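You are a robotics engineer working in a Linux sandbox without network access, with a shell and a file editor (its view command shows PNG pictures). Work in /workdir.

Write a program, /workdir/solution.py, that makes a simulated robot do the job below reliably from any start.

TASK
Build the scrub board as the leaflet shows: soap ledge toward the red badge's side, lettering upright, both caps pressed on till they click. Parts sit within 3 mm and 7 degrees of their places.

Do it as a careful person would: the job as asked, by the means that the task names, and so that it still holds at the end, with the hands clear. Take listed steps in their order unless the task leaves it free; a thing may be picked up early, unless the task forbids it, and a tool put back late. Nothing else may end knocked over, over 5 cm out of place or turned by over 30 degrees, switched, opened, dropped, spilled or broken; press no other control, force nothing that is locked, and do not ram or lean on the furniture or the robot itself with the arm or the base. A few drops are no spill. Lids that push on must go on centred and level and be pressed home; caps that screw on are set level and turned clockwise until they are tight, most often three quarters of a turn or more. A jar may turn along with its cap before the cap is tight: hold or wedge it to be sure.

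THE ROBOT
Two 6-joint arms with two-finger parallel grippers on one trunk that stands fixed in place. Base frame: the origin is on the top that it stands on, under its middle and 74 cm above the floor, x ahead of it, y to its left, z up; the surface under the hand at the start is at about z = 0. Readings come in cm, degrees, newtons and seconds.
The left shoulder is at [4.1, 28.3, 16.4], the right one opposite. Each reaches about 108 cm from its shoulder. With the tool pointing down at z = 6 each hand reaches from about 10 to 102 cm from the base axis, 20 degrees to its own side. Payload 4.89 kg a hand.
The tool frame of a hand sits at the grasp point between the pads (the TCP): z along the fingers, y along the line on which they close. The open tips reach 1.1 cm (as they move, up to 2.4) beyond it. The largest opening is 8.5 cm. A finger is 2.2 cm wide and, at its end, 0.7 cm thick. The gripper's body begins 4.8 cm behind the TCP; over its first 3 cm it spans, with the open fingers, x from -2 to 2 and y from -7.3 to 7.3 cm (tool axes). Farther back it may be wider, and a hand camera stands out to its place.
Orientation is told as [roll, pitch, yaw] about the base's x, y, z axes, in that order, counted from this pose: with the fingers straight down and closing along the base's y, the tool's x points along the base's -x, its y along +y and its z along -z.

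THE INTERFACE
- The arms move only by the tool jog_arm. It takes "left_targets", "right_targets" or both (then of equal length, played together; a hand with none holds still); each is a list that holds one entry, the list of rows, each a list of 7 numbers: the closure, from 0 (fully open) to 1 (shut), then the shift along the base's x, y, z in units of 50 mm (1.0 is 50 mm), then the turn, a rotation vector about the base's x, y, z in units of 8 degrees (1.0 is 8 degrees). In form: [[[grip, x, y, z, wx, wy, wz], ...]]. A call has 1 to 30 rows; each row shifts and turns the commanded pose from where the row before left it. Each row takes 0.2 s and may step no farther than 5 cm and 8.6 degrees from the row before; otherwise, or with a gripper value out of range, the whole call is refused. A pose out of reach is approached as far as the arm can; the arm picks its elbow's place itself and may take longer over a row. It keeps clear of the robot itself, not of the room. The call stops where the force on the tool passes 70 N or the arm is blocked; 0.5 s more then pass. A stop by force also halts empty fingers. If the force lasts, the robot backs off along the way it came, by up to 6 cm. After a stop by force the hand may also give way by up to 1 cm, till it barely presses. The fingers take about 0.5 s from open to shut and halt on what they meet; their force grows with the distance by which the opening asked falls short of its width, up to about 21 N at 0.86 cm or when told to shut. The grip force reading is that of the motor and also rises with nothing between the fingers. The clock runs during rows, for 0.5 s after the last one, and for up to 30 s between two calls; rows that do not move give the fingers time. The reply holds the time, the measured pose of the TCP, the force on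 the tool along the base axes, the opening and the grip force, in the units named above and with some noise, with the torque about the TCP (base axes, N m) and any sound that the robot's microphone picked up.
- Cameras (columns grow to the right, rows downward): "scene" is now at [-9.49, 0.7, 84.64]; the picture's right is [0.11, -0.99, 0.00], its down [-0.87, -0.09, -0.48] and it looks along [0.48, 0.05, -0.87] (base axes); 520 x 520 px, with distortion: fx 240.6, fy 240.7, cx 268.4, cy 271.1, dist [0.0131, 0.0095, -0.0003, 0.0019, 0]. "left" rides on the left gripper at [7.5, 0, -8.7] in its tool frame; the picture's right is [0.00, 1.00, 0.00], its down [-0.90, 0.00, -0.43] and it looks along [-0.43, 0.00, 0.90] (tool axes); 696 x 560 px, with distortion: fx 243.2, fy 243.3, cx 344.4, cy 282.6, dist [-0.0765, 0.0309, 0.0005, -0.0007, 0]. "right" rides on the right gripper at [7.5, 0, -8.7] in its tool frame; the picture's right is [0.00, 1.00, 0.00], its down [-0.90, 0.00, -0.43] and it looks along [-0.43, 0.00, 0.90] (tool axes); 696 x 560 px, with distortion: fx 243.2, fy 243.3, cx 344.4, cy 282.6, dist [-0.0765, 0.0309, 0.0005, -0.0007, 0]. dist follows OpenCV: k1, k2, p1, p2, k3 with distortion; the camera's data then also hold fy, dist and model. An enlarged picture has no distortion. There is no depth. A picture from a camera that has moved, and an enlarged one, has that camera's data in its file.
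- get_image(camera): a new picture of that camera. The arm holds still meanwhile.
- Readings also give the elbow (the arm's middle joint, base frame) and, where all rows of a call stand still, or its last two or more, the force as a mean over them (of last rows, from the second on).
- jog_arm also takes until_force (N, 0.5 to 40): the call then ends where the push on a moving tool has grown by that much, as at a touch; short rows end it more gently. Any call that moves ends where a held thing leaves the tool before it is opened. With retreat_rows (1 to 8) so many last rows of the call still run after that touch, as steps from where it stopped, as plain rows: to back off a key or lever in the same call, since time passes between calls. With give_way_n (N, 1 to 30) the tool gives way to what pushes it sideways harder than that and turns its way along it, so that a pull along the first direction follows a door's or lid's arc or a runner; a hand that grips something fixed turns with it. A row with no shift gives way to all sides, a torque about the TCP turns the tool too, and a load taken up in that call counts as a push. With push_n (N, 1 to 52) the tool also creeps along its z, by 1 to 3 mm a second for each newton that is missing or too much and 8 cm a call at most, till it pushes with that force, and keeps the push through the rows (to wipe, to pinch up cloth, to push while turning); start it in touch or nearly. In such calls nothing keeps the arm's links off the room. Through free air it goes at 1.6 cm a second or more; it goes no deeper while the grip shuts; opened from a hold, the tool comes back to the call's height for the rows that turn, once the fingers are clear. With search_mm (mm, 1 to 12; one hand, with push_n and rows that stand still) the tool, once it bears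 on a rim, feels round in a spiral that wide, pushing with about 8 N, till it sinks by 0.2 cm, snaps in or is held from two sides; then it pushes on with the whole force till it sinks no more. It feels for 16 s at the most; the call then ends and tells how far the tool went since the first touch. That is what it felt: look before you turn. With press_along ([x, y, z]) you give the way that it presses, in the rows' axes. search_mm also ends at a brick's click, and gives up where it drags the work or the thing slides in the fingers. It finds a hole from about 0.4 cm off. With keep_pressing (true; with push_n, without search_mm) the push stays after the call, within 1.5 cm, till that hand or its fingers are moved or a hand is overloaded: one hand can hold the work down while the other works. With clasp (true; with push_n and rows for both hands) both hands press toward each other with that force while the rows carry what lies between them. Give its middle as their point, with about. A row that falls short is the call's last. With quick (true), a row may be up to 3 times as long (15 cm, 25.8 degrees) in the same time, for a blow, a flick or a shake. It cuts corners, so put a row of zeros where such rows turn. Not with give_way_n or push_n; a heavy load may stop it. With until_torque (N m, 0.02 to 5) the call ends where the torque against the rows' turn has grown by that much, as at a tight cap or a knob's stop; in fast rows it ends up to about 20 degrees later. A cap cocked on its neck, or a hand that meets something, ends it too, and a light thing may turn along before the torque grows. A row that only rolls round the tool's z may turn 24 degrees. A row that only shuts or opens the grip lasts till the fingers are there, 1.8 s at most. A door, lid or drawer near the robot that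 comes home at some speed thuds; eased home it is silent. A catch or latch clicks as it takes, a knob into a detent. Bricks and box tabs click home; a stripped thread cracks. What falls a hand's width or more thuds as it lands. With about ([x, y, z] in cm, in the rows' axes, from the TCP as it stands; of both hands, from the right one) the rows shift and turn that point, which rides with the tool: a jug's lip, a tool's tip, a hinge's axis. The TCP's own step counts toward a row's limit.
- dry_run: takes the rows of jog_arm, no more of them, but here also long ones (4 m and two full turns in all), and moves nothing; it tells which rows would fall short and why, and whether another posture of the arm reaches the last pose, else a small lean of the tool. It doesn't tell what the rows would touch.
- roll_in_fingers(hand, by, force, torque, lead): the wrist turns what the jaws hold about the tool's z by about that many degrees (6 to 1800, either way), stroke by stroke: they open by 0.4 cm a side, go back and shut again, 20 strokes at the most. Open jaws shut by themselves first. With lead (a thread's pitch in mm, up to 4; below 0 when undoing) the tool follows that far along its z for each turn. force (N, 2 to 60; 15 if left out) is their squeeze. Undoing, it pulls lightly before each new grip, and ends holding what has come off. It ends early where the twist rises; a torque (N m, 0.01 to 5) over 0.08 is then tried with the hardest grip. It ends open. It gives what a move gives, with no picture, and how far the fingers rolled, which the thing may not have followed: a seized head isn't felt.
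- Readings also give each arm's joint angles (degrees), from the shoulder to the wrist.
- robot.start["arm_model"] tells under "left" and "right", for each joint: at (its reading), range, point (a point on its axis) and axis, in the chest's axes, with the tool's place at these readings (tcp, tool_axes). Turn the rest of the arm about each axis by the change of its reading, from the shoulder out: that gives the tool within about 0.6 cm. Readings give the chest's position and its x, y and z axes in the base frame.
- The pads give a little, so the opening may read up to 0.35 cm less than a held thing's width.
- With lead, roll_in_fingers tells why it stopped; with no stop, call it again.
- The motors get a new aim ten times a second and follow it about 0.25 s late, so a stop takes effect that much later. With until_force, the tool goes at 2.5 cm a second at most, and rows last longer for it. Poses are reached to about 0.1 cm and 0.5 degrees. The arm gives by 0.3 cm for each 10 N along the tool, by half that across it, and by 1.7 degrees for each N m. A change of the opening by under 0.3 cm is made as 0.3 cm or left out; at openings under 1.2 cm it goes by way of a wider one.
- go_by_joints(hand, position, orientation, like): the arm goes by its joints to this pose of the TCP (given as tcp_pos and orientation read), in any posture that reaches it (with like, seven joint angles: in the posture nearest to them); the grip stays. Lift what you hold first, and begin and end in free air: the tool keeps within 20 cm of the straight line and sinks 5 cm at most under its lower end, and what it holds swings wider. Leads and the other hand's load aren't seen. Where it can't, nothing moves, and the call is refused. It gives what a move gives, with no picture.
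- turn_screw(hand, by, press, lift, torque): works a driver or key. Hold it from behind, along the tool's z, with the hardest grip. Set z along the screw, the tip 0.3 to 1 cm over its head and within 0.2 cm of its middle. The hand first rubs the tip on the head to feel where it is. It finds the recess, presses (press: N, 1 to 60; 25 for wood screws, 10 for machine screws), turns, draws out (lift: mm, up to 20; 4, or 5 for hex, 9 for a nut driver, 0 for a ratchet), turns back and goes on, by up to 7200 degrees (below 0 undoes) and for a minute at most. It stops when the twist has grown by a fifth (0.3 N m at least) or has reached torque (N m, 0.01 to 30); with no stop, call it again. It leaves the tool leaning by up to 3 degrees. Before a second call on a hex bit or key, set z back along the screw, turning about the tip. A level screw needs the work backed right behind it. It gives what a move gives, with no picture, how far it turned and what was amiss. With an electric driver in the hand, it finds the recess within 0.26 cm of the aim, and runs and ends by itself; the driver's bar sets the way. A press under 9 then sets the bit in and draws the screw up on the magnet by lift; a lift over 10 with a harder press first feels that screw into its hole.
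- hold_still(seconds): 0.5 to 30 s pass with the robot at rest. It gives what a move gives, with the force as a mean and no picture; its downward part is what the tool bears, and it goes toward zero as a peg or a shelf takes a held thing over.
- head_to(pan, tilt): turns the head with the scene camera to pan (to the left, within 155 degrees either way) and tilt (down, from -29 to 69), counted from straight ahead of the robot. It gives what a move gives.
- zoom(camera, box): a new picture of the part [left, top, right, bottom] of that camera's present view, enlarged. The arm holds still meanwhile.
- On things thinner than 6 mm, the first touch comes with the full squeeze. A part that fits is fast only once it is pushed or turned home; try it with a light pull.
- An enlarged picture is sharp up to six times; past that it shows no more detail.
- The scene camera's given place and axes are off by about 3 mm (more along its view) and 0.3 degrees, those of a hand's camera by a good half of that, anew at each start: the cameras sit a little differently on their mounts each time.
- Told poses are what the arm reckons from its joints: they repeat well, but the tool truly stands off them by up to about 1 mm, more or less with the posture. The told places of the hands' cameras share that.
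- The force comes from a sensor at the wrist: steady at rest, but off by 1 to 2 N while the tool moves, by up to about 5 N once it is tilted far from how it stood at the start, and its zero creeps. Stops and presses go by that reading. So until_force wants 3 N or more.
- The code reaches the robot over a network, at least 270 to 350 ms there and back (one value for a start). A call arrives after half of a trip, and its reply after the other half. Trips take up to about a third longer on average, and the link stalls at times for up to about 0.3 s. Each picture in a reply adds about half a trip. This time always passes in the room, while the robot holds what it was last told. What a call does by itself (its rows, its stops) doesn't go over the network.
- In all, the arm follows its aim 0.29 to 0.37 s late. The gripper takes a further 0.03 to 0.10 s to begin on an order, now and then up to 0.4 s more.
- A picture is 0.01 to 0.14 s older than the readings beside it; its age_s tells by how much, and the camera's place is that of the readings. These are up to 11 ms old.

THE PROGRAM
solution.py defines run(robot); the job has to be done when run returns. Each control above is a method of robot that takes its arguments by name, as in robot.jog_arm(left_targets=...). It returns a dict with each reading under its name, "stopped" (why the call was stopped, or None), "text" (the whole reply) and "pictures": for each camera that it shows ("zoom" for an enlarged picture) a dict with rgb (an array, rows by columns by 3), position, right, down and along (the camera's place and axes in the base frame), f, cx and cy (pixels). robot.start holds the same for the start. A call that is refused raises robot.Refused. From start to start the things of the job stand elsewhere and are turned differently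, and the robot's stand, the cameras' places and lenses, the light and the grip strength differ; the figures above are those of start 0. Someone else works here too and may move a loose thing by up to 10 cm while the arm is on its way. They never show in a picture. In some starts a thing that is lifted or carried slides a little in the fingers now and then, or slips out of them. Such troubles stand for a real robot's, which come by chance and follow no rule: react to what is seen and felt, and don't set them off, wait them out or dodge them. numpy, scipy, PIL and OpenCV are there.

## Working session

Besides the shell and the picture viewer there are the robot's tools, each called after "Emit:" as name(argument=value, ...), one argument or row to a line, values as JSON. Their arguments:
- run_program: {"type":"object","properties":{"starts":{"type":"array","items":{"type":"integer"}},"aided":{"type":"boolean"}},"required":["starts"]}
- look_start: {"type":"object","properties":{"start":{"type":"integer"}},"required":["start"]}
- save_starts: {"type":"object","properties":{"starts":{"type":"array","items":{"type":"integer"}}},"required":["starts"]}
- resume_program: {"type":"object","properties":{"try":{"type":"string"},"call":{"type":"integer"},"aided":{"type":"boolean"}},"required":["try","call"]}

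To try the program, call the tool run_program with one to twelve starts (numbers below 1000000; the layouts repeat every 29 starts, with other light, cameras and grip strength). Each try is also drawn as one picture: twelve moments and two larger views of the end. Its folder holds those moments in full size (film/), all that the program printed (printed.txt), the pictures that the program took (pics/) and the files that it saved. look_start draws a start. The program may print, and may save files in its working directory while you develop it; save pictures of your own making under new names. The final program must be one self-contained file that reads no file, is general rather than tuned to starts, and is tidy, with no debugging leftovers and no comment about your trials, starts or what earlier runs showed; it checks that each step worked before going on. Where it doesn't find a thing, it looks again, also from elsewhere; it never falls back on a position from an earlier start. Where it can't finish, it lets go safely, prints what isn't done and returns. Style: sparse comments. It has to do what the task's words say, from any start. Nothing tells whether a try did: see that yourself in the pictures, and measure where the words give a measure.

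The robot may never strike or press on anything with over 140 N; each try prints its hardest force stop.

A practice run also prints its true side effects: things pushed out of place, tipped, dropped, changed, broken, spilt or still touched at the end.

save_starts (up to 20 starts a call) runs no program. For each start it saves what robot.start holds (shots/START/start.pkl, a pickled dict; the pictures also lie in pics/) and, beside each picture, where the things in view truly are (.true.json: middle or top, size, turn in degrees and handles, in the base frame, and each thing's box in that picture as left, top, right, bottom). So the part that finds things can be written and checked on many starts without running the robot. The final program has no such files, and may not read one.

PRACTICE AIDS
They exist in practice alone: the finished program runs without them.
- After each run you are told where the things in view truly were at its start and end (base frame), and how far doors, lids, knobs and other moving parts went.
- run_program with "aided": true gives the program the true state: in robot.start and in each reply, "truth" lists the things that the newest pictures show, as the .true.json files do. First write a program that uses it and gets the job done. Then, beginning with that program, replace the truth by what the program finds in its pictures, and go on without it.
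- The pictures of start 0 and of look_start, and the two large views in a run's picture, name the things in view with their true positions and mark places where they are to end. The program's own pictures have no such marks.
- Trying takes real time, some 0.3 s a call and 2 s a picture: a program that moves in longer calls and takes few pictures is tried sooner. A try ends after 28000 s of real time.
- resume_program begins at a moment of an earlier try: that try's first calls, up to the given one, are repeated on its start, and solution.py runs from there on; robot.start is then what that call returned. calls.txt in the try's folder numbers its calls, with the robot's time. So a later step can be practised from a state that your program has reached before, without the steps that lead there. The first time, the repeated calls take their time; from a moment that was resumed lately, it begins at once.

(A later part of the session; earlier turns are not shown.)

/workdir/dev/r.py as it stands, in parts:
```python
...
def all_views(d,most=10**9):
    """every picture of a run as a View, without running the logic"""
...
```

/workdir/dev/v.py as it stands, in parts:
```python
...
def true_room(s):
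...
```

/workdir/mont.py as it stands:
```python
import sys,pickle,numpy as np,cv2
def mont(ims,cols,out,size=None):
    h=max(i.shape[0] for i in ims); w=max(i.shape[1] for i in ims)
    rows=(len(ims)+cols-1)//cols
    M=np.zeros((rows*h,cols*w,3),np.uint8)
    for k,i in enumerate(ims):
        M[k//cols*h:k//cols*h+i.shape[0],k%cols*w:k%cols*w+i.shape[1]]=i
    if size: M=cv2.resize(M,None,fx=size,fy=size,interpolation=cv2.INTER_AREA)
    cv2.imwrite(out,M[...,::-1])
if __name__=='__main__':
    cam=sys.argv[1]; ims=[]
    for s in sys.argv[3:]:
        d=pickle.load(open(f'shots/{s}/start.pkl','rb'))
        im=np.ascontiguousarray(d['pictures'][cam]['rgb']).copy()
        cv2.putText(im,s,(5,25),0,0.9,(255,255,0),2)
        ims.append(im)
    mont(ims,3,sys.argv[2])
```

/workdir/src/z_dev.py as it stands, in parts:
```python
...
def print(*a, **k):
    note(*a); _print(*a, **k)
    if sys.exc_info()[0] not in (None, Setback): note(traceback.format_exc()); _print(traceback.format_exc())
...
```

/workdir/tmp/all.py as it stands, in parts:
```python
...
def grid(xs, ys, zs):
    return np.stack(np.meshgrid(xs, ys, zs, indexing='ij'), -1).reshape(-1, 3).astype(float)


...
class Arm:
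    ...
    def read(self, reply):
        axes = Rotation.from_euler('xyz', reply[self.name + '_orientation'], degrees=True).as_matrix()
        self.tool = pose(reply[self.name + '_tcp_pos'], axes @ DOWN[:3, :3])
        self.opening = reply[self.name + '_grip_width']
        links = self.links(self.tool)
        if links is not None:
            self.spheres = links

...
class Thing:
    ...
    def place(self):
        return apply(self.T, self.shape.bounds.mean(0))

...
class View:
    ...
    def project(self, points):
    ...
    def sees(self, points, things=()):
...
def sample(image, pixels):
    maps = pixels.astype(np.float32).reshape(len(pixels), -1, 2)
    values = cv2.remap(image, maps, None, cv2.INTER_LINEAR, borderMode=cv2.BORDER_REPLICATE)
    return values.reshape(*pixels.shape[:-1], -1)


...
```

```bash
cd /workdir && cat lg.sh ev.sh tmp/v1.py; ./lg.sh 298 | cut -c1-220 | sed -n 1,140p
```

```text
#!/bin/sh
# lg.sh start [from] [to] : compact log
d=$(ls -d /workdir/runs/*_start$1 | tail -1)
sed -n "${2:-1},${3:-9999}p" $d/log.txt | sed -E 's/ypr //g; s/ +/ /g; s/\[ /[/g; s/ \]/]/g; s/-> None //; s/view//g; s/left hand out of reach, approached as far as the arm can//' | cut -c1-${W:-200}
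#!/bin/sh
# ev.sh start [before] [after]: log lines round each setback
d=$(ls -d /workdir/runs/*_start$1 | tail -1)
grep -v -E "^      |lookout" $d/log.txt | grep -B${2:-4} -A${3:-0} -E "^(Step|At the end|Trace)" | sed -E 's/ +/ /g; s/\[ /[/g; s/ \]/]/g; s/-> None //; s/view//g; s/stopped in //; s/\| \[\] //; s/([0-9])\.0([ |)])/\1\2/g; s/-0([ |)])/0\1/g; s/; the commanded.*//' | cut -c1-${W:-170}
import sys
exec(open('/workdir/dev/r.py').read())
want=list(map(int,sys.argv[2:]))
d=rundir(sys.argv[1])
files=[f for f in glob.glob(d+'/pics/*.png') if not os.path.basename(f).startswith('000')]
files.sort(key=lambda f:int(os.path.basename(f).split('_')[0]))
ims=[cv2.imread(files[i]) for i in want]
W=3 if len(ims)>4 else 2
S=(580,466) if W==3 else (696,560)
ims=[cv2.resize(i,S) for i in ims]
while len(ims)%W: ims.append(ims[0]*0)
im=np.vstack([np.hstack(ims[i:i+W]) for i in range(0,len(ims),W)])
cv2.imwrite('/workdir/tmp/a.png',im)
 #30 study_frame [frame 0.80 (36.98 2.97 0.96|90.0 0.1 0.2), [0, 1, 2, 3, 4, 5, 6, 7]] frame 0.00 (36.98 2.97 0.96|-90.0 -0.1 -0.2)[[0.05 0.02 -0.11 -0.18 -0.09 0.07], [-0.04 -0.03 0.18 0.17 -0.15 -0.
 #35 inspect [panel 0.48 (31.36 -19.17 3.46|90.0 0.3 -5.7)] -> [None, [13, 14]] 
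 #40 inspect [panel 0.42 (50.63 16.53 1.10|77.3 2.2 101.4)] -> [None, [15, 16]] 
 #40 survey [] 
 board 0.76 (36.93 2.99 0.00|-90.0 -0.0 0.0)
 frame 0.00 (36.98 2.97 0.96|-90.0 -0.1 -0.2)
 leaflet 0.90 (54.59 -28.77 0.38|-88.5 -0.3 -29.9)
 cap 0.99 (46.25 3.50 1.50|0.0 0.0 0.0)
 cap 0.97 (52.25 -11.25 1.50|0.0 0.0 0.0)
 ledge 0.82 (46.49 -19.26 1.51|-89.8 0.1 0.7)
 wood 0.77 (42.30 25.19 1.92|90.1 0.0 0.2)
 wood 0.70 (37.30 -19.25 2.03|90.1 0.0 5.5)
 wood 0.63 (31.65 25.21 1.91|90.2 0.0 -0.1)
 rail 0.75 (25.97 2.98 1.59|90.0 0.0 -0.1)
 zinc 0.75 (19.37 28.50 1.55|161.1 4.0 -0.1)
 zinc 0.75 (26.17 -19.25 1.87|90.0 -0.0 0.2)
 zinc 0.74 (36.93 25.20 1.85|90.0 -0.0 0.5)
 zinc 0.71 (31.79 -19.25 1.80|90.0 -0.0 0.2)
 #45 inspect [zinc 0.75 (26.17 -19.25 1.87|90.0 -0.0 0.2)] -> [zinc 0.78 (26.20 -19.22 1.85|90.0 -0.0 -0.3), [17, 18]] 
 #50 take [right, zinc 0.78 (26.20 -19.22 1.85|90.0 -0.0 -0.3), G[(2.30 0.00 1.95|180.0 0.0 180.0) w1.3 c0.0], 3.30, [17, 18]] open 1.29 last 0.69
 #52 hold [20] zinc 0.68 (2.21 -0.00 1.69|-180.0 -2.4 -179.9) F 0.00 (36.98 2.97 0.96|-90.0 -0.1 -0.2)
 #52 plan_set_down [right] -> (37.14 -37.99 2.78|180.0 2.4 -179.9) 
 #53 t=148 stopped in row 9 (right hand): force | [] | z 3.26 F [-0.6, 0.0, 0.2]
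 #61 inspect [zinc 0.00 (35.07 -37.96 1.48|0.1 -0.1 -0.1)] -> [zinc 0.71 (34.93 -38.00 0.96|0.2 -0.0 -0.2), [21, 22]] 
 #66 take [right, zinc 0.71 (34.93 -38.00 0.96|0.2 -0.0 -0.2), G[(2.30 0.00 1.95|180.0 0.0 180.0) w1.3 c0.0], 3.30, [21, 22]] open 1.29 last 0.71
 #68 hold [24] zinc 0.71 (2.21 -0.02 1.94|179.9 -0.1 179.9) F 0.00 (36.98 2.97 0.96|-90.0 -0.1 -0.2)
 #70 hold [25] zinc 0.64 (2.21 -0.04 1.79|180.0 2.1 179.9) F 0.79 (37.04 2.96 0.96|-90.0 -0.1 -0.0)
 #71 lookout [right, (37.05 5.29 28.23|-90.0 -2.1 179.8), [0, 0, 4.50]] -> (27.13 18.88 33.50|180.0 0.0 180.0) 
 #74 hold [26, 27] zinc 0.65 (2.23 -0.00 1.98|-180.0 0.2 179.8) F 0.79 (37.06 2.98 0.97|-89.9 -0.1 0.0)
 #77 hold [28, 29] zinc 0.61 (2.22 -0.03 1.88|-179.8 -0.5 -180.0) F 0.79 (37.06 2.98 0.97|-89.9 -0.1 0.0)
 #78 lower [right, (0.00 0.00 4.50|180.0 0.0 0.0), 9.30, 20.75] -> True 
 #78 t=201 | ['heard: thud'] | z 16.66 F [0.1, 0.6, 0.9]
 #83 seated? zinc 30 zinc 0.64 (37.03 3.00 5.46|-89.8 -0.0 0.3) -> True
 #88 inspect [zinc 0.74 (36.93 25.20 1.85|90.0 -0.0 0.5)] -> [zinc 0.70 (37.01 25.22 1.83|90.0 0.1 -0.9), [31, 32]] 
 #93 take [left, zinc 0.70 (37.01 25.22 1.83|90.0 0.1 -0.9), G[(-2.30 0.00 1.95|-0.0 0.0 180.0) w1.3 c0.0], 3.30, [31, 32]] open 1.32 last 0.64
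 #95 hold [34] zinc 0.62 (2.24 -0.02 1.90|-0.0 -1.2 -179.7) F 0.00 (37.06 2.98 0.97|-89.9 -0.1 0.0)
 #97 hold [35] zinc 0.67 (2.35 -0.00 1.95|-0.3 -7.1 -179.9) F 0.70 (37.01 3.01 0.96|-90.0 -0.1 -0.1)
 #97 plan_set_down [left] -> (37.57 42.99 2.65|179.7 -7.1 179.9) 
 #98 t=262 stopped in row 8 (left hand): force | [] | z 3.26 F [0.1, 0.1, 0.0]
 #106 inspect [zinc 0.00 (35.04 43.03 1.62|-179.9 0.1 -0.3)] -> [zinc 0.71 (35.00 43.05 0.98|179.8 -0.0 0.0), [36, 37]] 
 #111 take [left, zinc 0.71 (35.00 43.05 0.98|179.8 -0.0 0.0), G[(-2.30 0.00 1.95|-0.0 0.0 180.0) w1.3 c0.0], 3.30, [36, 37]] open 1.29 last 0.64
 #113 hold [39] zinc 0.69 (2.30 0.02 1.92|0.1 0.2 -179.7) F 0.70 (37.01 3.01 0.96|-90.0 -0.1 -0.1)
 #115 hold [40] zinc 0.65 (2.36 -0.04 1.99|-0.1 -1.7 179.9) F 0.73 (36.96 3.01 0.94|-90.0 -0.1 -0.2)
 #116 lookout [left, (37.08 0.64 28.40|90.0 -1.6 -179.7), [0, 0, 6.50]] -> (15.15 -0.53 33.50|-90.0 0.0 180.0) 
 #119 hold [41, 42] zinc 0.62 (2.28 -0.04 1.91|0.0 0.2 179.4) F 0.75 (36.97 3.04 0.96|-90.0 -0.0 -0.2)
 #122 hold [43, 44] zinc 0.62 (2.31 0.01 1.92|-0.1 0.3 179.0) F 0.75 (36.97 3.04 0.96|-90.0 -0.0 -0.2)
 #123 lower [left, (0.00 0.00 6.50|180.0 0.0 0.0), 7.50, 18.75] -> True 
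 #128 seated? zinc 45 zinc 0.66 (37.08 3.03 7.48|-89.8 -0.1 -0.8) -> True
 #133 inspect [zinc 0.71 (31.79 -19.25 1.80|90.0 -0.0 0.2)] -> [zinc 0.78 (31.81 -19.21 1.85|90.0 -0.1 -0.4), [46, 47]] 
 #138 take [right, zinc 0.78 (31.81 -19.21 1.85|90.0 -0.1 -0.4), G[(2.30 0.00 1.95|180.0 0.0 180.0) w1.3 c0.0], 3.30, [46, 47]] open 1.29 last 0.68
 #140 hold [49] zinc 0.68 (2.26 -0.02 1.82|-179.9 -0.1 -179.6) F 0.00 (36.97 3.04 0.96|-90.0 -0.0 -0.2)
 #142 hold [50] zinc 0.66 (2.27 -0.00 1.77|-179.9 -0.7 -179.8) F 0.75 (37.07 2.99 0.94|-90.0 -0.0 0.0)
 #143 lookout [right, (37.09 5.28 28.30|-90.0 0.6 -179.8), [0, 0, 8.50]] -> (13.61 5.41 33.50|90.0 0.0 180.0) 
 #146 hold [51, 52] zinc 0.65 (2.24 -0.00 1.86|-179.9 -0.1 180.0) F 0.77 (37.08 2.98 0.94|-90.0 -0.1 0.0)
 #149 hold [53, 54] zinc 0.63 (2.26 -0.02 1.83|-179.9 -0.2 179.5) F 0.77 (37.08 2.98 0.94|-90.0 -0.1 0.0)
 #150 lower [right, (0.00 0.00 8.50|180.0 0.0 0.0), 5.40, 16.75] -> True 
 #155 seated? zinc 55 zinc 0.64 (37.07 2.98 9.47|-89.9 -0.1 0.3) -> True
 #160 inspect [zinc 0.75 (19.37 28.50 1.55|161.1 4.0 -0.1)] -> [zinc 0.64 (19.43 28.48 1.62|161.1 4.1 -0.2), [56, 57]] 
 #165 take [left, zinc 0.64 (19.43 28.48 1.62|161.1 4.1 -0.2), G[(-3.16 0.00 2.18|-0.0 -20.0 180.0) w1.3 c2.9], 3.30, [56, 57]] open 1.29 last 0.59
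 #167 hold [59] zinc 0.67 (2.20 -0.02 3.23|0.4 -22.5 179.6) F 0.00 (37.08 2.98 0.94|-90.0 -0.1 0.0)
 #167 t=427 stopped in row 5 (left hand): the held thing left the tool | ['heard: thud'] | z 33.56 F [-0.3, 0.3, 0.3]
Step 4: the zinc slipped out.
 #206 inspect [zinc 0.47 (51.40 16.19 1.25|76.7 3.0 103.5)] -> [None, [76, 77]] 
 #207 t=508 stopped in row 15 (right hand): the arm was blocked | [] | z 33.62 F [0.1, 0.5, 0.1]
Step 4: the right arm was stopped: stopped in row 15 (right hand): the arm was blocked; the commanded pose is now the measured one.
 #247 inspect [zinc 0.30 (51.54 16.63 1.06|76.7 3.3 103.5)] -> [None, [94, 95]] 
Step 4: no free way for the left arm.
 #284 inspect [zinc 0.33 (65.78 -51.22 0.57|176.2 0.3 4.2)] -> [None, [112, 113]] 
 #288 inspect [zinc 0.30 (54.13 -36.93 0.97|82.1 0.0 -0.0)] -> [None, [114, 115]] 
Step 4: no free way for the left arm.
Step 4: no free way for the left arm.
 #360 inspect [zinc 0.31 (53.51 -20.40 0.93|91.3 -0.1 0.0)] -> [None, [148, 149]] 
 #365 inspect [zinc 0.31 (12.73 46.48 0.75|100.4 -0.3 89.9)] -> [None, [150, 151]] 
 #369 inspect [zinc 0.30 (51.66 17.20 1.08|76.5 3.1 101.2)] -> [None, [152, 153]] 
 #369 survey [] 
 board 0.76 (36.93 2.99 0.00|-90.0 -0.0 0.0)
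 frame 0.75 (36.98 2.97 1.00|-90.0 -0.1 -0.2)
 leaflet 0.90 (54.56 -28.75 0.46|-88.6 -0.3 -30.2)
 cap 0.99 (46.25 3.50 1.50|0.0 0.0 0.0)
 cap 0.97 (52.25 -11.25 1.50|0.0 0.0 0.0)
 ledge 0.86 (46.48 -19.23 1.55|-90.0 -0.0 0.5)
 wood 0.69 (37.24 -19.22 1.87|90.1 0.2 7.7)
 wood 0.68 (42.31 25.20 1.92|90.0 0.0 0.3)
 wood 0.66 (31.74 25.17 1.86|92.1 0.0 0.2)
 rail 0.78 (25.96 2.75 1.59|90.4 0.0 0.1)
 panel 0.82 (49.82 16.78 3.15|76.6 0.0 0.2)
Step 4: no zinc can be picked up.
 #407 inspect [zinc 0.30 (51.59 16.56 0.85|76.7 3.0 101.3)] -> [None, [170, 171]] 
Step 4: no free way for the left arm.
Not done: zinc, wood, wood, wood, ledge, panel, rail, cap, cap
cpu 163 MB 493
```

```bash
cd /workdir && cat dev/r.py dev/calls.py; cat dev/v.py | head -80
```

```text
# replay of a recorded run: B=replay('runs/010_start17', upto=call)
exec(open('/workdir/dev/v.py').read())
exec(open('/workdir/src/z_dev.py').read())
KEEP=True
class EndOfTape(BaseException): pass
class Tape:
    class Refused(Exception): pass
    def __init__(s,d,upto):
        s.tape=pickle.load(open(d+'/log.pkl','rb')); s.upto=upto; s.i=0
        s.files=[f for f in sorted(glob.glob(d+'/pics/*.png')) if not os.path.basename(f).startswith('000')]
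        s.files.sort(key=lambda f:int(os.path.basename(f).split('_')[0]))
        s.start=s.tape[0][2]; s.k=0
        for c,p in s.start['pictures'].items(): p['rgb']=cv2.imread(f'{d}/pics/000_{c}.png')[...,::-1].copy()
    def __getattr__(s,name):
        def f(**k):
            s.i+=1
            if s.i>=min(len(s.tape),s.upto+1): raise EndOfTape()
            n,a,r=s.tape[s.i]
            if n!=name: print('diverged at',s.i,n,name); raise EndOfTape()
            for c,p in r['pictures'].items(): p['rgb']=cv2.imread(s.files[s.k])[...,::-1].copy(); s.k+=1
            return r
        return f
def rundir(d): return d if '/' in str(d) else sorted(glob.glob(f'/workdir/runs/*_start{d}'))[-1]
def replay(d,upto=10**9,quiet=True):
    import io,contextlib
    LOG.clear(); VIEWS.clear(); LINES.clear()
    B=Builder(Recorder(Tape(rundir(d),upto)))
    try:
        with contextlib.redirect_stdout(io.StringIO() if quiet else sys.stdout): B.build()
    except EndOfTape: pass
    return B
def all_views(d,most=10**9):
    """every picture of a run as a View, without running the logic"""
    t=Tape(rundir(d),10**9); R=Room(t.start); out=[]
    for i,(n,a,r) in enumerate(t.tape[1:],1):
        if len(out)>=most: break
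        for arm in R.arms:
            if arm.name+'_tcp_pos' in r: arm.read(r)
        for c,p in r['pictures'].items():
            p['rgb']=cv2.imread(t.files[t.k])[...,::-1].copy(); t.k+=1
            
            if a['camera']=='scene': continue
            arm=R.arms[a['camera']=='right']; v=R.view(arm,arm.tool,p); v.call=i; v.n=len(out); out.append(v)
    for arm in R.arms: arm.grey=table_colour([v for v in out[:8] if v.arm is arm])
    return R,out
def calibrated(s,most=10**9):
    import re
    R,V=all_views(s,most); L=open(rundir(s)+'/log.txt').read().split('\n')
    fx=re.findall(r'\[([-0-9. e]+)\]',[l for l in L if 'study_frame' in l][0].split(')')[-1])
    for a,f in zip(R.arms,fx): a.camera_fix=np.array(f.split(),float)
    for v in V: v.correct()
    R.board=fit(true_room(int(rundir(s).split('start')[-1])).board,(0.5,0.5,0.01,0.01,0.01,1),V[:8])
    return R,V
def P(text):
    import re
    p=np.array(re.split(r'[ |]+',text.strip()),float); return pose(p[:3],Rotation.from_euler('ZYX',p[3:],degrees=True).as_matrix())
import pickle,sys,glob,numpy as np
d=sys.argv[1]; d=d if '/' in d else sorted(glob.glob(f'/workdir/runs/*_start{d}'))[-1]
np.set_printoptions(suppress=True)
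L=pickle.load(open(d+'/log.pkl','rb'))
for i in range(int(sys.argv[2]),min(len(L),int(sys.argv[3])+1)):
    n,k,r=L[i]; h='left' if 'left_targets' in k or k.get('camera')=='left' else 'right'
    rows=np.array(k.get(h+'_targets',[[[0]*7]])[0])
    print(i,n[:3],h[0],len(rows),'g%.2f'%rows[-1,0],(rows[:,1:4].sum(0)*5).round(2),(rows[:,4:].sum(0)*8).round(1),{a:b for a,b in k.items() if 'targets' not in a and a not in('camera','box')} or '','->',r.get(h+'_tcp_pos'),r.get(h+'_orientation'),'F',r.get(h+'_contact_force'),'w',r.get(h+'_grip_width'),r['stopped'] or '')
if len(sys.argv)>4: print(L[int(sys.argv[4])][2]['text'])
import pickle,glob,time,sys,json,os
src=''.join(open(f).read() for f in sorted(glob.glob('/workdir/src/[a-x]_*.py')))
open('/workdir/tmp/all.py','w').write(src)
exec(compile(src,'/workdir/tmp/all.py','exec'))
np.set_printoptions(precision=2,suppress=True,linewidth=170)
from mont import mont
def overlay(v,things,scale=1,others=(),crop=None):
    im=cv2.resize(v.rgb,None,fx=scale,fy=scale,interpolation=cv2.INTER_CUBIC) if scale!=1 else v.rgb.copy()
    allp=[]
    for t in things:
        bl=v.blockers; v.blockers=[b for b in bl if b.kind!=t.kind]
        e=visible_edges(t,v,[o for o in (*others,*things) if o is not t]); v.blockers=bl
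        if not len(e): continue
        P=(v.project(apply(t.T,e[:,:3]))+0.5)*scale-0.5; allp.append(P)
        for p in P: cv2.circle(im,tuple(np.round(p*16).astype(int)),int(16*1.0),(0,255,255) if v.rgb[int(p[1]/scale),int(p[0]/scale)].mean()<130 else (255,0,255),-1,cv2.LINE_AA,4)
    if crop and allp:
        P=np.vstack(allp); a=np.maximum(P.min(0)-crop,0).astype(int); b=(P.max(0)+crop).astype(int); im=im[a[1]:b[1],a[0]:b[0]]
    return np.ascontiguousarray(im)
def show(T): return '(%.2f %.2f %.2f) ypr %s'%(*T[:3,3],Rotation.from_matrix(T[:3,:3]).as_euler('ZYX',degrees=True).round(1))
KIND={'scrub board frame':'frame','scrub board leaflet':'leaflet','scrubber parts board':'board','dowel cap':'cap','wooden slat':'wood','zinc slat':'zinc','soap ledge':'ledge','head panel':'panel','crown rail':'rail'}
def truth_of(start,extra=()):
    th={}
    for s in (start%29,start%29+29):
        for f in glob.glob(f'/workdir/shots/{s}/pics/000_*.true.json'):
            for t in json.load(open(f))['things']: th[(t['name'],tuple(t['centre']))]=t
    for t in extra:
        if not any(k[0]==t['name'] and np.linalg.norm(np.subtract(k[1],t['centre']))<0.5 for k in th): th[(t['name'],tuple(t['centre']))]=t
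    out=[]
    for t in th.values():
        if t['name'] in KIND and not any(o['name']==t['name'] and np.linalg.norm(np.subtract(o['centre'],t['centre']))<0.5 for o in out): out.append(dict(t,kind=KIND[t['name']]))
    return out
def true_room(s):
    st=pickle.load(open(f'/workdir/shots/{s%29}/start.pkl','rb')); R=Room(st); tr=truth_of(s,json.load(open(f'/workdir/tmp/truth{s%29}.json')) if os.path.exists(f'/workdir/tmp/truth{s%29}.json') else ())
    one=lambda k:next((t for t in tr if t['kind']==k),None)
    f=one('frame'); b=one('board') or dict(centre=apply(flat(*one('ledge')['centre'],one('ledge')['yaw']),[-22.2,-8.3,0]),yaw=one('ledge')['yaw']); l=one('leaflet')
    R.board=Thing('board',flat(*b['centre'][:2],0,b['yaw']))
    T=flat(*f['centre'][:2],0,f['yaw']); a,c=floor_height(R.board,apply(T,[[-8.8,0,0],[8.8,0,0]]))
    R.frame=Thing('frame',at_height(T,(a+c)/2)@turn(Y,math.degrees((a-c)/17.6)),frame_shape(0))
    lc=(*l['centre'][:2],l['yaw']) if l else (b['centre'][0]+27,b['centre'][1]-31,-90)
    R.leaflet=Thing('leaflet',flat(lc[0],lc[1],0.45,lc[2])@shift(0,-9.65,0)@turn(X,-30))
    for t in tr:
        if t['kind']=='cap': R.loose.append(Thing('cap',flat(*t['centre'],t['yaw'])@turn(X,t['tilt'])))
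        elif t['kind'] in LIES: R.loose.append(resting(t['kind'],*t['centre'][:2],t['yaw'],90 if t['tilt']>60 else 0,R.board))
    for a in R.arms: a.tool=a.aim=a.home; a.spheres=a.links(a.home)
    return R
def topview(R,extra=(),S=7):
    im=np.full((int(75*S),int(100*S),3),235,np.uint8)
    px=lambda P:np.column_stack([(52-P[:,1])*S,(68-P[:,0])*S]).astype(np.int32)
    col=dict(board=(220,190,140),frame=(150,110,40),zinc=(130,130,140),wood=(110,60,30),ledge=(40,70,200),panel=(255,255,255),rail=(240,230,160),cap=(220,20,20),leaflet=(200,200,255),fixtures=(90,90,90),hand=(0,160,0))
    for t in [R.board,R.fixtures,*R.things(),*extra]:
        for b in t.shape.boxes:
            if t.kind=='fixtures' and b[0,2]>50: continue
            h=cv2.convexHull(px(apply(t.T,grid(*b.T))))
            if t.kind!='hand': cv2.fillConvexPoly(im,h,col[t.kind])
            cv2.polylines(im,[h],True,(0,0,0) if t.kind!='hand' else col['hand'],1)
    for a in R.arms: cv2.circle(im,tuple(px(a.base[None])[0]),int(6.4*S),(60,60,60),-1)
    return im
```

```bash
cd /workdir && python3 dev/calls.py 298 163 170; python3 dev/calls.py 298 204 209 207; python3 tmp/v1.py 298 59 60 61 62 63 64
```

```text
163 jog l 9 g0.61 [-0.88  0.39 -3.37] [ 0. -0. -0.] {'until_force': 5} -> [22.23, 27.44, 4.1] [1.8, 15.8, -18.3] F [0.2, -0.2, 0.7] w 3.33 
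164 jog l 3 g1.00 [0. 0. 0.] [ 0. -0. -0.]  -> [22.22, 27.43, 4.1] [1.8, 15.7, -18.3] F [-0.1, -0.2, 0.4] w 1.29 
165 jog l 12 g1.00 [ 0.    0.   29.48] [-0. -0. -0.]  -> [22.18, 27.48, 33.64] [1.8, 15.8, -18.3] F [0.0, 0.1, -0.4] w 1.32 
166 get l 1 g0.00 [0 0 0] [0 0 0]  -> None None F None w None 
167 jog l 12 g1.00 [  9.88 -27.72   0.  ] [  5.9   3.2 -70.8]  -> [27.91, 17.22, 33.56] [1.5, 15.9, -51.0] F [-0.3, 0.3, 0.3] w 0.0 stopped in row 5 (left hand): the held thing left the tool; the commanded pose is now the measured one
168 jog l 9 g0.00 [19.09 12.78 -0.06] [ -9.5 -14.6  50.6]  -> [46.99, 30.01, 33.48] [-0.1, 0.0, -0.3] F [-0.3, -0.3, 0.1] w 8.48 
169 get l 1 g0.00 [0 0 0] [0 0 0]  -> None None F None w None 
170 jog l 7 g0.00 [  0.   -22.01   0.01] [ 0.  -0.   0.2]  -> [46.99, 8.0, 33.54] [0.1, -0.2, 0.3] F [-0.1, 0.6, 0.6] w 8.48 
204 jog l 7 g0.00 [19.59  5.29  0.  ] [ -0.   0. -45.]  -> [63.9, 12.4, 33.49] [0.1, -0.1, -90.1] F [-0.3, -0.3, 0.1] w 8.48 
205 zoo l 1 g0.00 [0 0 0] [0 0 0]  -> None None F None w None 
206 jog l 15 g0.00 [-25.87  32.58   0.  ] [ 0.   0.1 90. ]  -> [38.02, 45.01, 33.49] [-0.1, 0.1, 0.0] F [0.2, 0.1, 0.0] w 8.48 
207 jog r 15 g0.00 [ 26.67 -25.31   0.  ] [  0.2  -0.1 -89.9]  -> [64.26, -68.15, 33.62] [-0.1, 0.4, -88.0] F [0.1, 0.5, 0.1] w 8.51 stopped in row 15 (right hand): the arm was blocked; the commanded pose is now the measured one
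208 jog r 15 g0.00 [-26.26  23.14  -0.12] [-0.3 -0.4 88. ]  -> [38.02, -44.97, 33.42] [-0.1, -0.1, -0.2] F [-0.3, -0.1, 0.6] w 8.51 
209 jog l 7 g0.00 [  8.99 -15.     0.  ] [ 0.  -0.1 -0. ]  -> [47.06, 30.01, 33.49] [0.0, 0.1, -0.1] F [-0.4, 0.5, 0.7] w 8.48 
time_s: 507.9
left_tcp_pos: [38.05, 45.0, 33.48]
left_orientation: [0.0, 0.1, -0.1]
left_contact_force: [0.1, -0.2, 0.3]
left_ft_torque: [0.02, 0.02, -0.01]
left_grip_width: 8.48
left_grip_force: 0.0
left_joint angles: [-30.0, -27.6, 0.0, 112.3, 84.5, 90.0, -30.0]
left_elbow: [-10.7, 31.6, 54.1]
right_tcp_pos: [64.26, -68.15, 33.62]
right_orientation: [-0.1, 0.4, -88.0]
right_contact_force: [0.1, 0.5, 0.1]
right_ft_torque: [-0.06, 0.0, 0.01]
right_grip_width: 8.51
right_grip_force: 0.1
right_joint angles: [-36.4, 18.3, 0.0, 70.0, 88.0, 89.8, 51.7]
right_elbow: [17.18, -49.4, 56.71]
right joints allow a turn about the tool's z of: [120.0, -220.0]
the right forearm leant on something, up to 50 N
chest position: [-0.0, -0.01, 16.39]
chest axes: [[1.0, 0.0, 0.0], [0.0, 1.0, 0.0], [0.0, 0.0, 1.0]]
stops so far: 1
stopped in row 15 (right hand): the arm was blocked; the commanded pose is now the measured one
```

View /workdir/tmp/a.png

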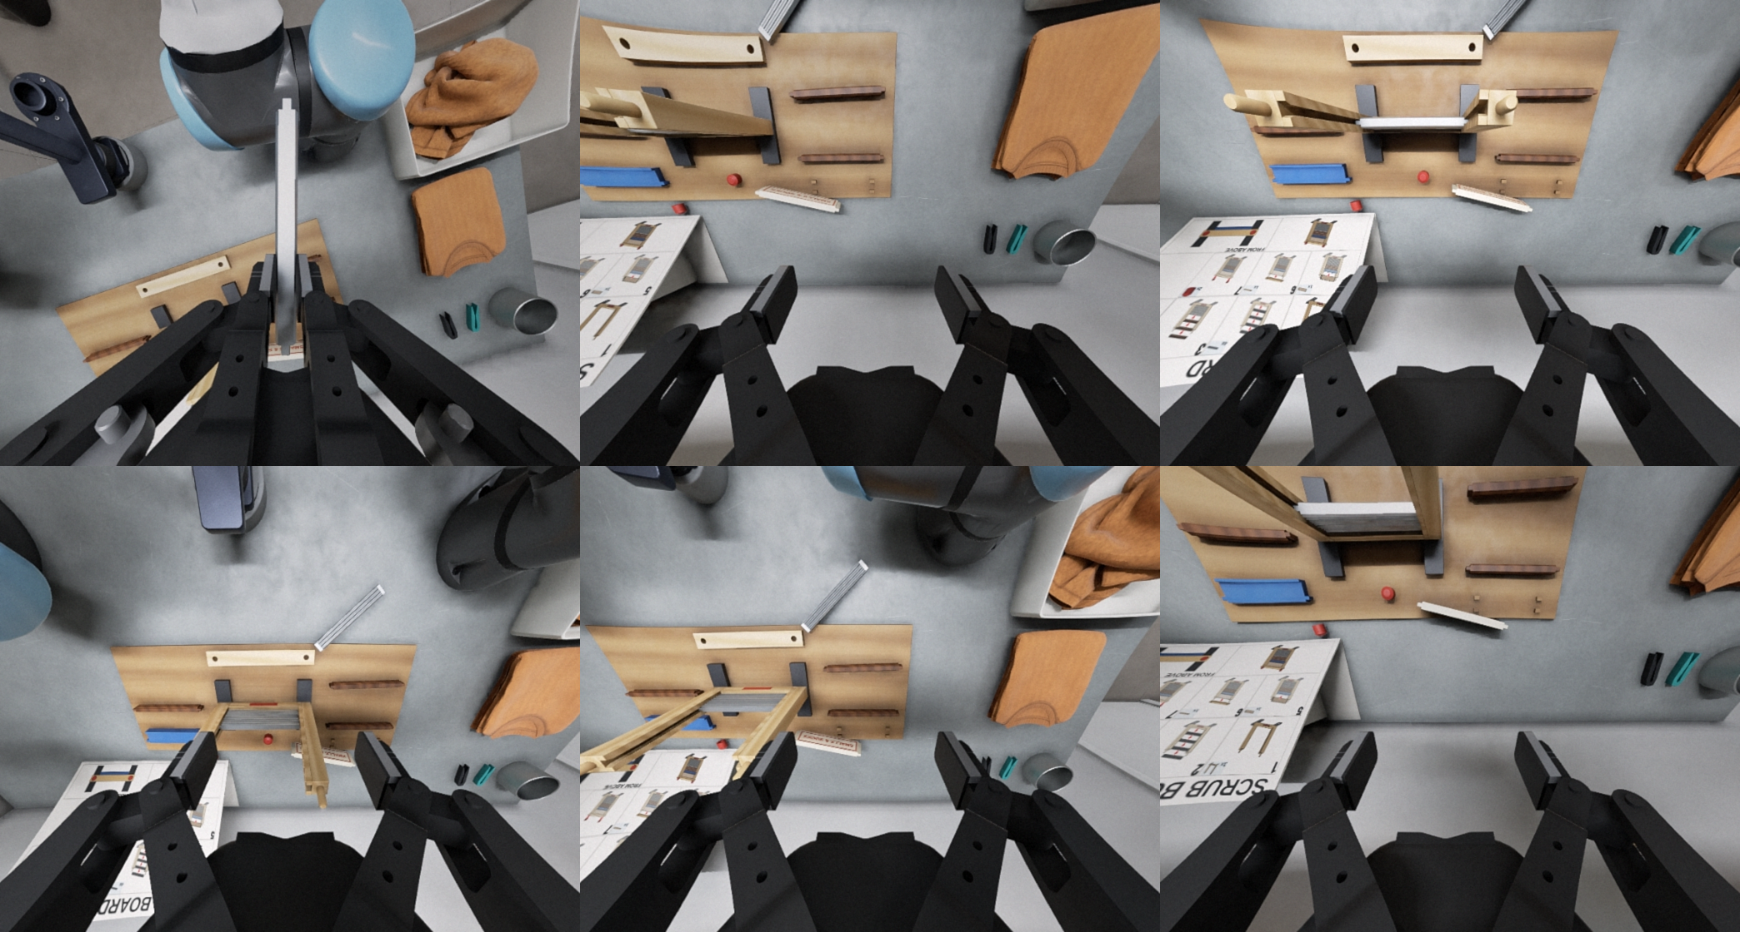

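```bash
cd /workdir && python3 - <<'E'
import cv2,numpy as np,glob
d='runs/021_start298'
a=cv2.imread(d+'/pics/000_scene.png'); print(glob.glob(d+'/*')); 
fs=sorted(glob.glob(d+'/film/*')); print(fs)
b=cv2.imread(fs[-1]); print(b.shape)
a=cv2.resize(a,(b.shape[0],b.shape[0]))
cv2.imwrite('tmp/a.png',np.hstack([a,b]))
E
```

```text
['runs/021_start298/log.txt', 'runs/021_start298/film', 'runs/021_start298/calls.txt', 'runs/021_start298/solution.py', 'runs/021_start298/printed.txt', 'runs/021_start298/pics', 'runs/021_start298/log.pkl', 'runs/021_start298/film.png']
['runs/021_start298/film/00_0s.png', 'runs/021_start298/film/01_22s.png', 'runs/021_start298/film/02_78s.png', 'runs/021_start298/film/03_116s.png', 'runs/021_start298/film/04_148s.png', 'runs/021_start298/film/05_228s.png', 'runs/021_start298/film/06_290s.png', 'runs/021_start298/film/07_414s.png', 'runs/021_start298/film/08_517s.png', 'runs/021_start298/film/09_644s.png', 'runs/021_start298/film/10_889s.png', 'runs/021_start298/film/11_975s.png']
(400, 640, 3)
```

View /workdir/tmp/a.png

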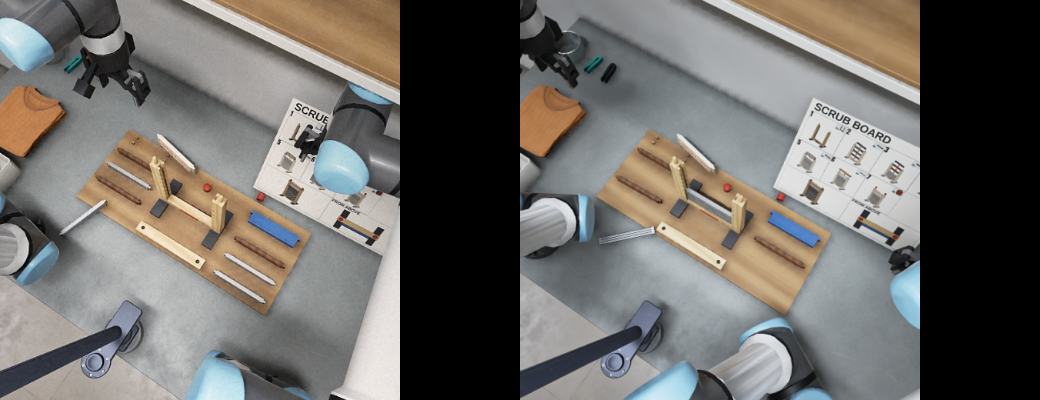

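```bash
cd /workdir && python3 - <<'E'
import cv2,numpy as np,glob
d='runs/021_start298'
a=cv2.imread(d+'/film.png'); print(a.shape)
cv2.imwrite('tmp/a.png',a[a.shape[0]//2:])
E
python3 tmp/v1.py 298 68 69 72 73 74 75 && cp tmp/a.png tmp/b.png && python3 - <<'E'
import cv2
a=cv2.imread('/workdir/runs/021_start298/film.png'); cv2.imwrite('/workdir/tmp/a.png',a[int(a.shape[0]*0.55):])
E
```

```text
(1000, 1280, 3)
```

View /workdir/tmp/b.png

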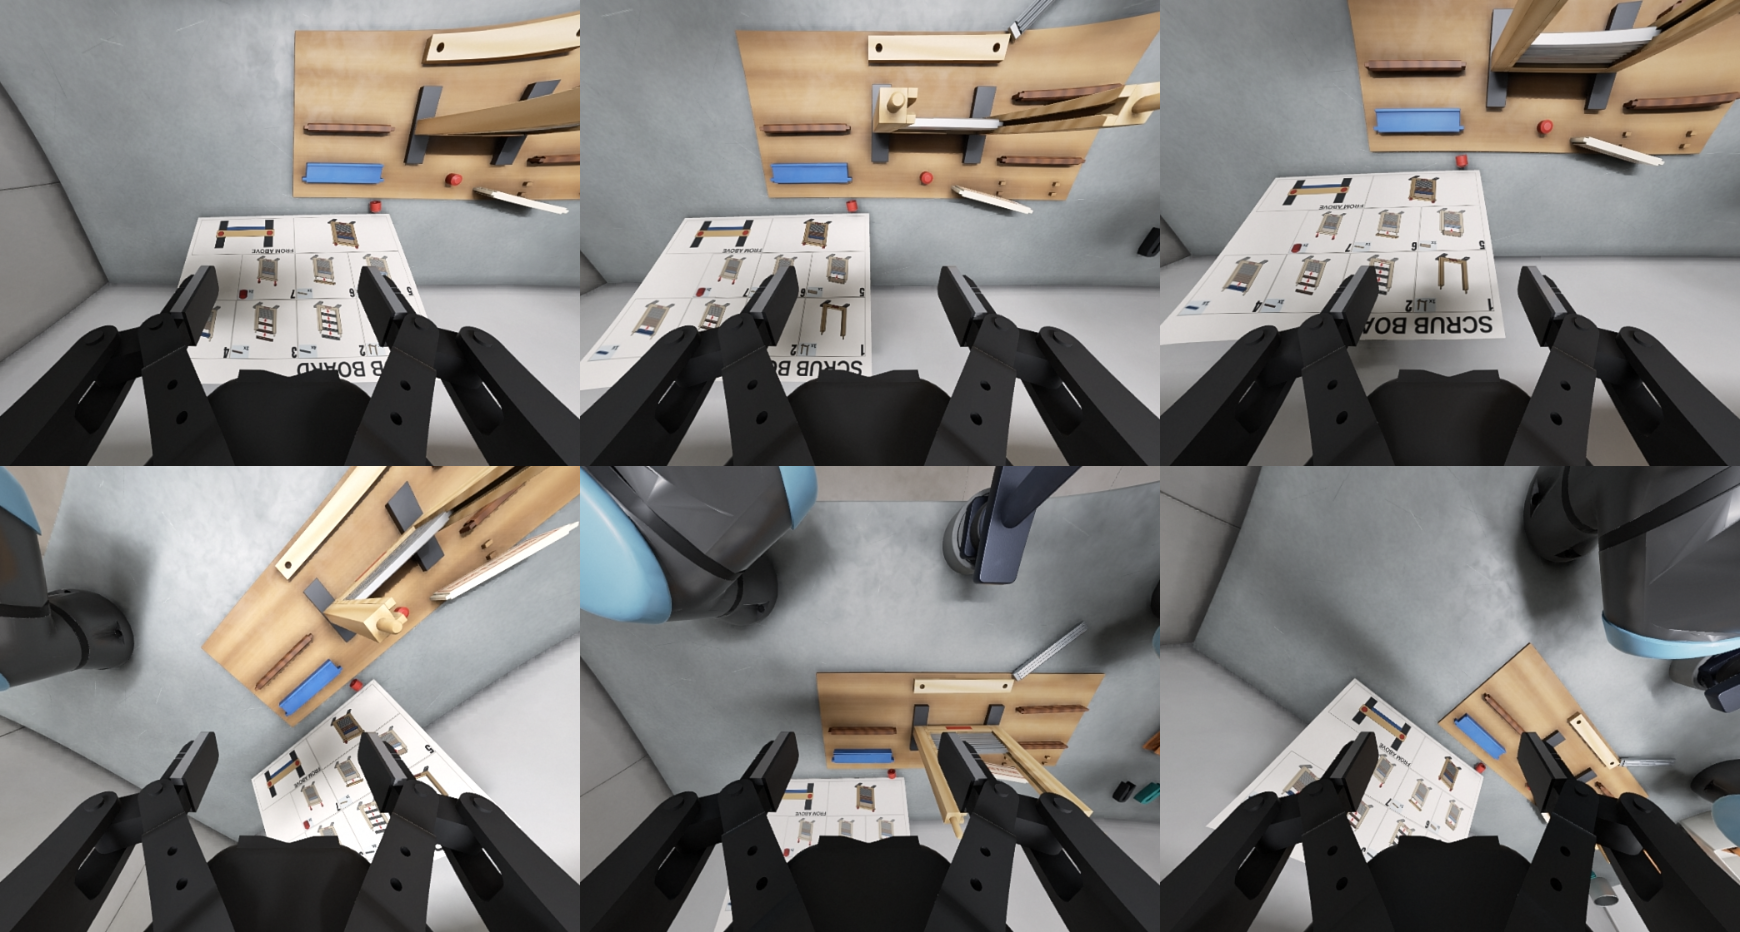

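```bash
cd /workdir && cat > tmp/w1.py <<'E'
exec(open('/workdir/dev/r.py').read())
ims=[]
for s in (298,294,295,297,300,301,328,340):
    R,V=all_views(s,8)
    b=true_room(s).board
    xs,ys=np.arange(-20,90,0.5),np.arange(-100,100,0.5)
    G=grid(xs,ys,[0]); acc=np.zeros((len(G),3)); w=np.zeros(len(G))
    for v in V[:8]:
        v.blockers=v.blockers[:2]
        seen=v.sees(G); r=v.eye-G; k=seen*(r[:,2]/np.linalg.norm(r,axis=1))**8
        acc+=k[:,None]*sample(v.soft,v.project(G).reshape(len(xs),len(ys),2)).reshape(-1,3); w+=k
    im=(acc/(w[:,None]+1e-9)).reshape(len(xs),len(ys),3).astype(np.uint8)[::-1,::-1]
    im=cv2.resize(np.ascontiguousarray(im),None,fx=2,fy=2)
    for d in (-80,-70,-60,60,70):
        c=int((100-(b.place[1]+d))*4); cv2.line(im,(c,0),(c,im.shape[0]),(255,0,0),1)
    cv2.putText(im,'%d board %.1f %.1f'%(s,*b.place[:2]),(300,20),0,0.6,(255,255,0),2)
    ims.append(im[...,::-1])
cv2.imwrite('tmp/a.png',np.vstack([np.hstack(ims[i:i+2]) for i in range(0,8,2)]))
E
python3 tmp/w1.py
```

```text
(no output)
```

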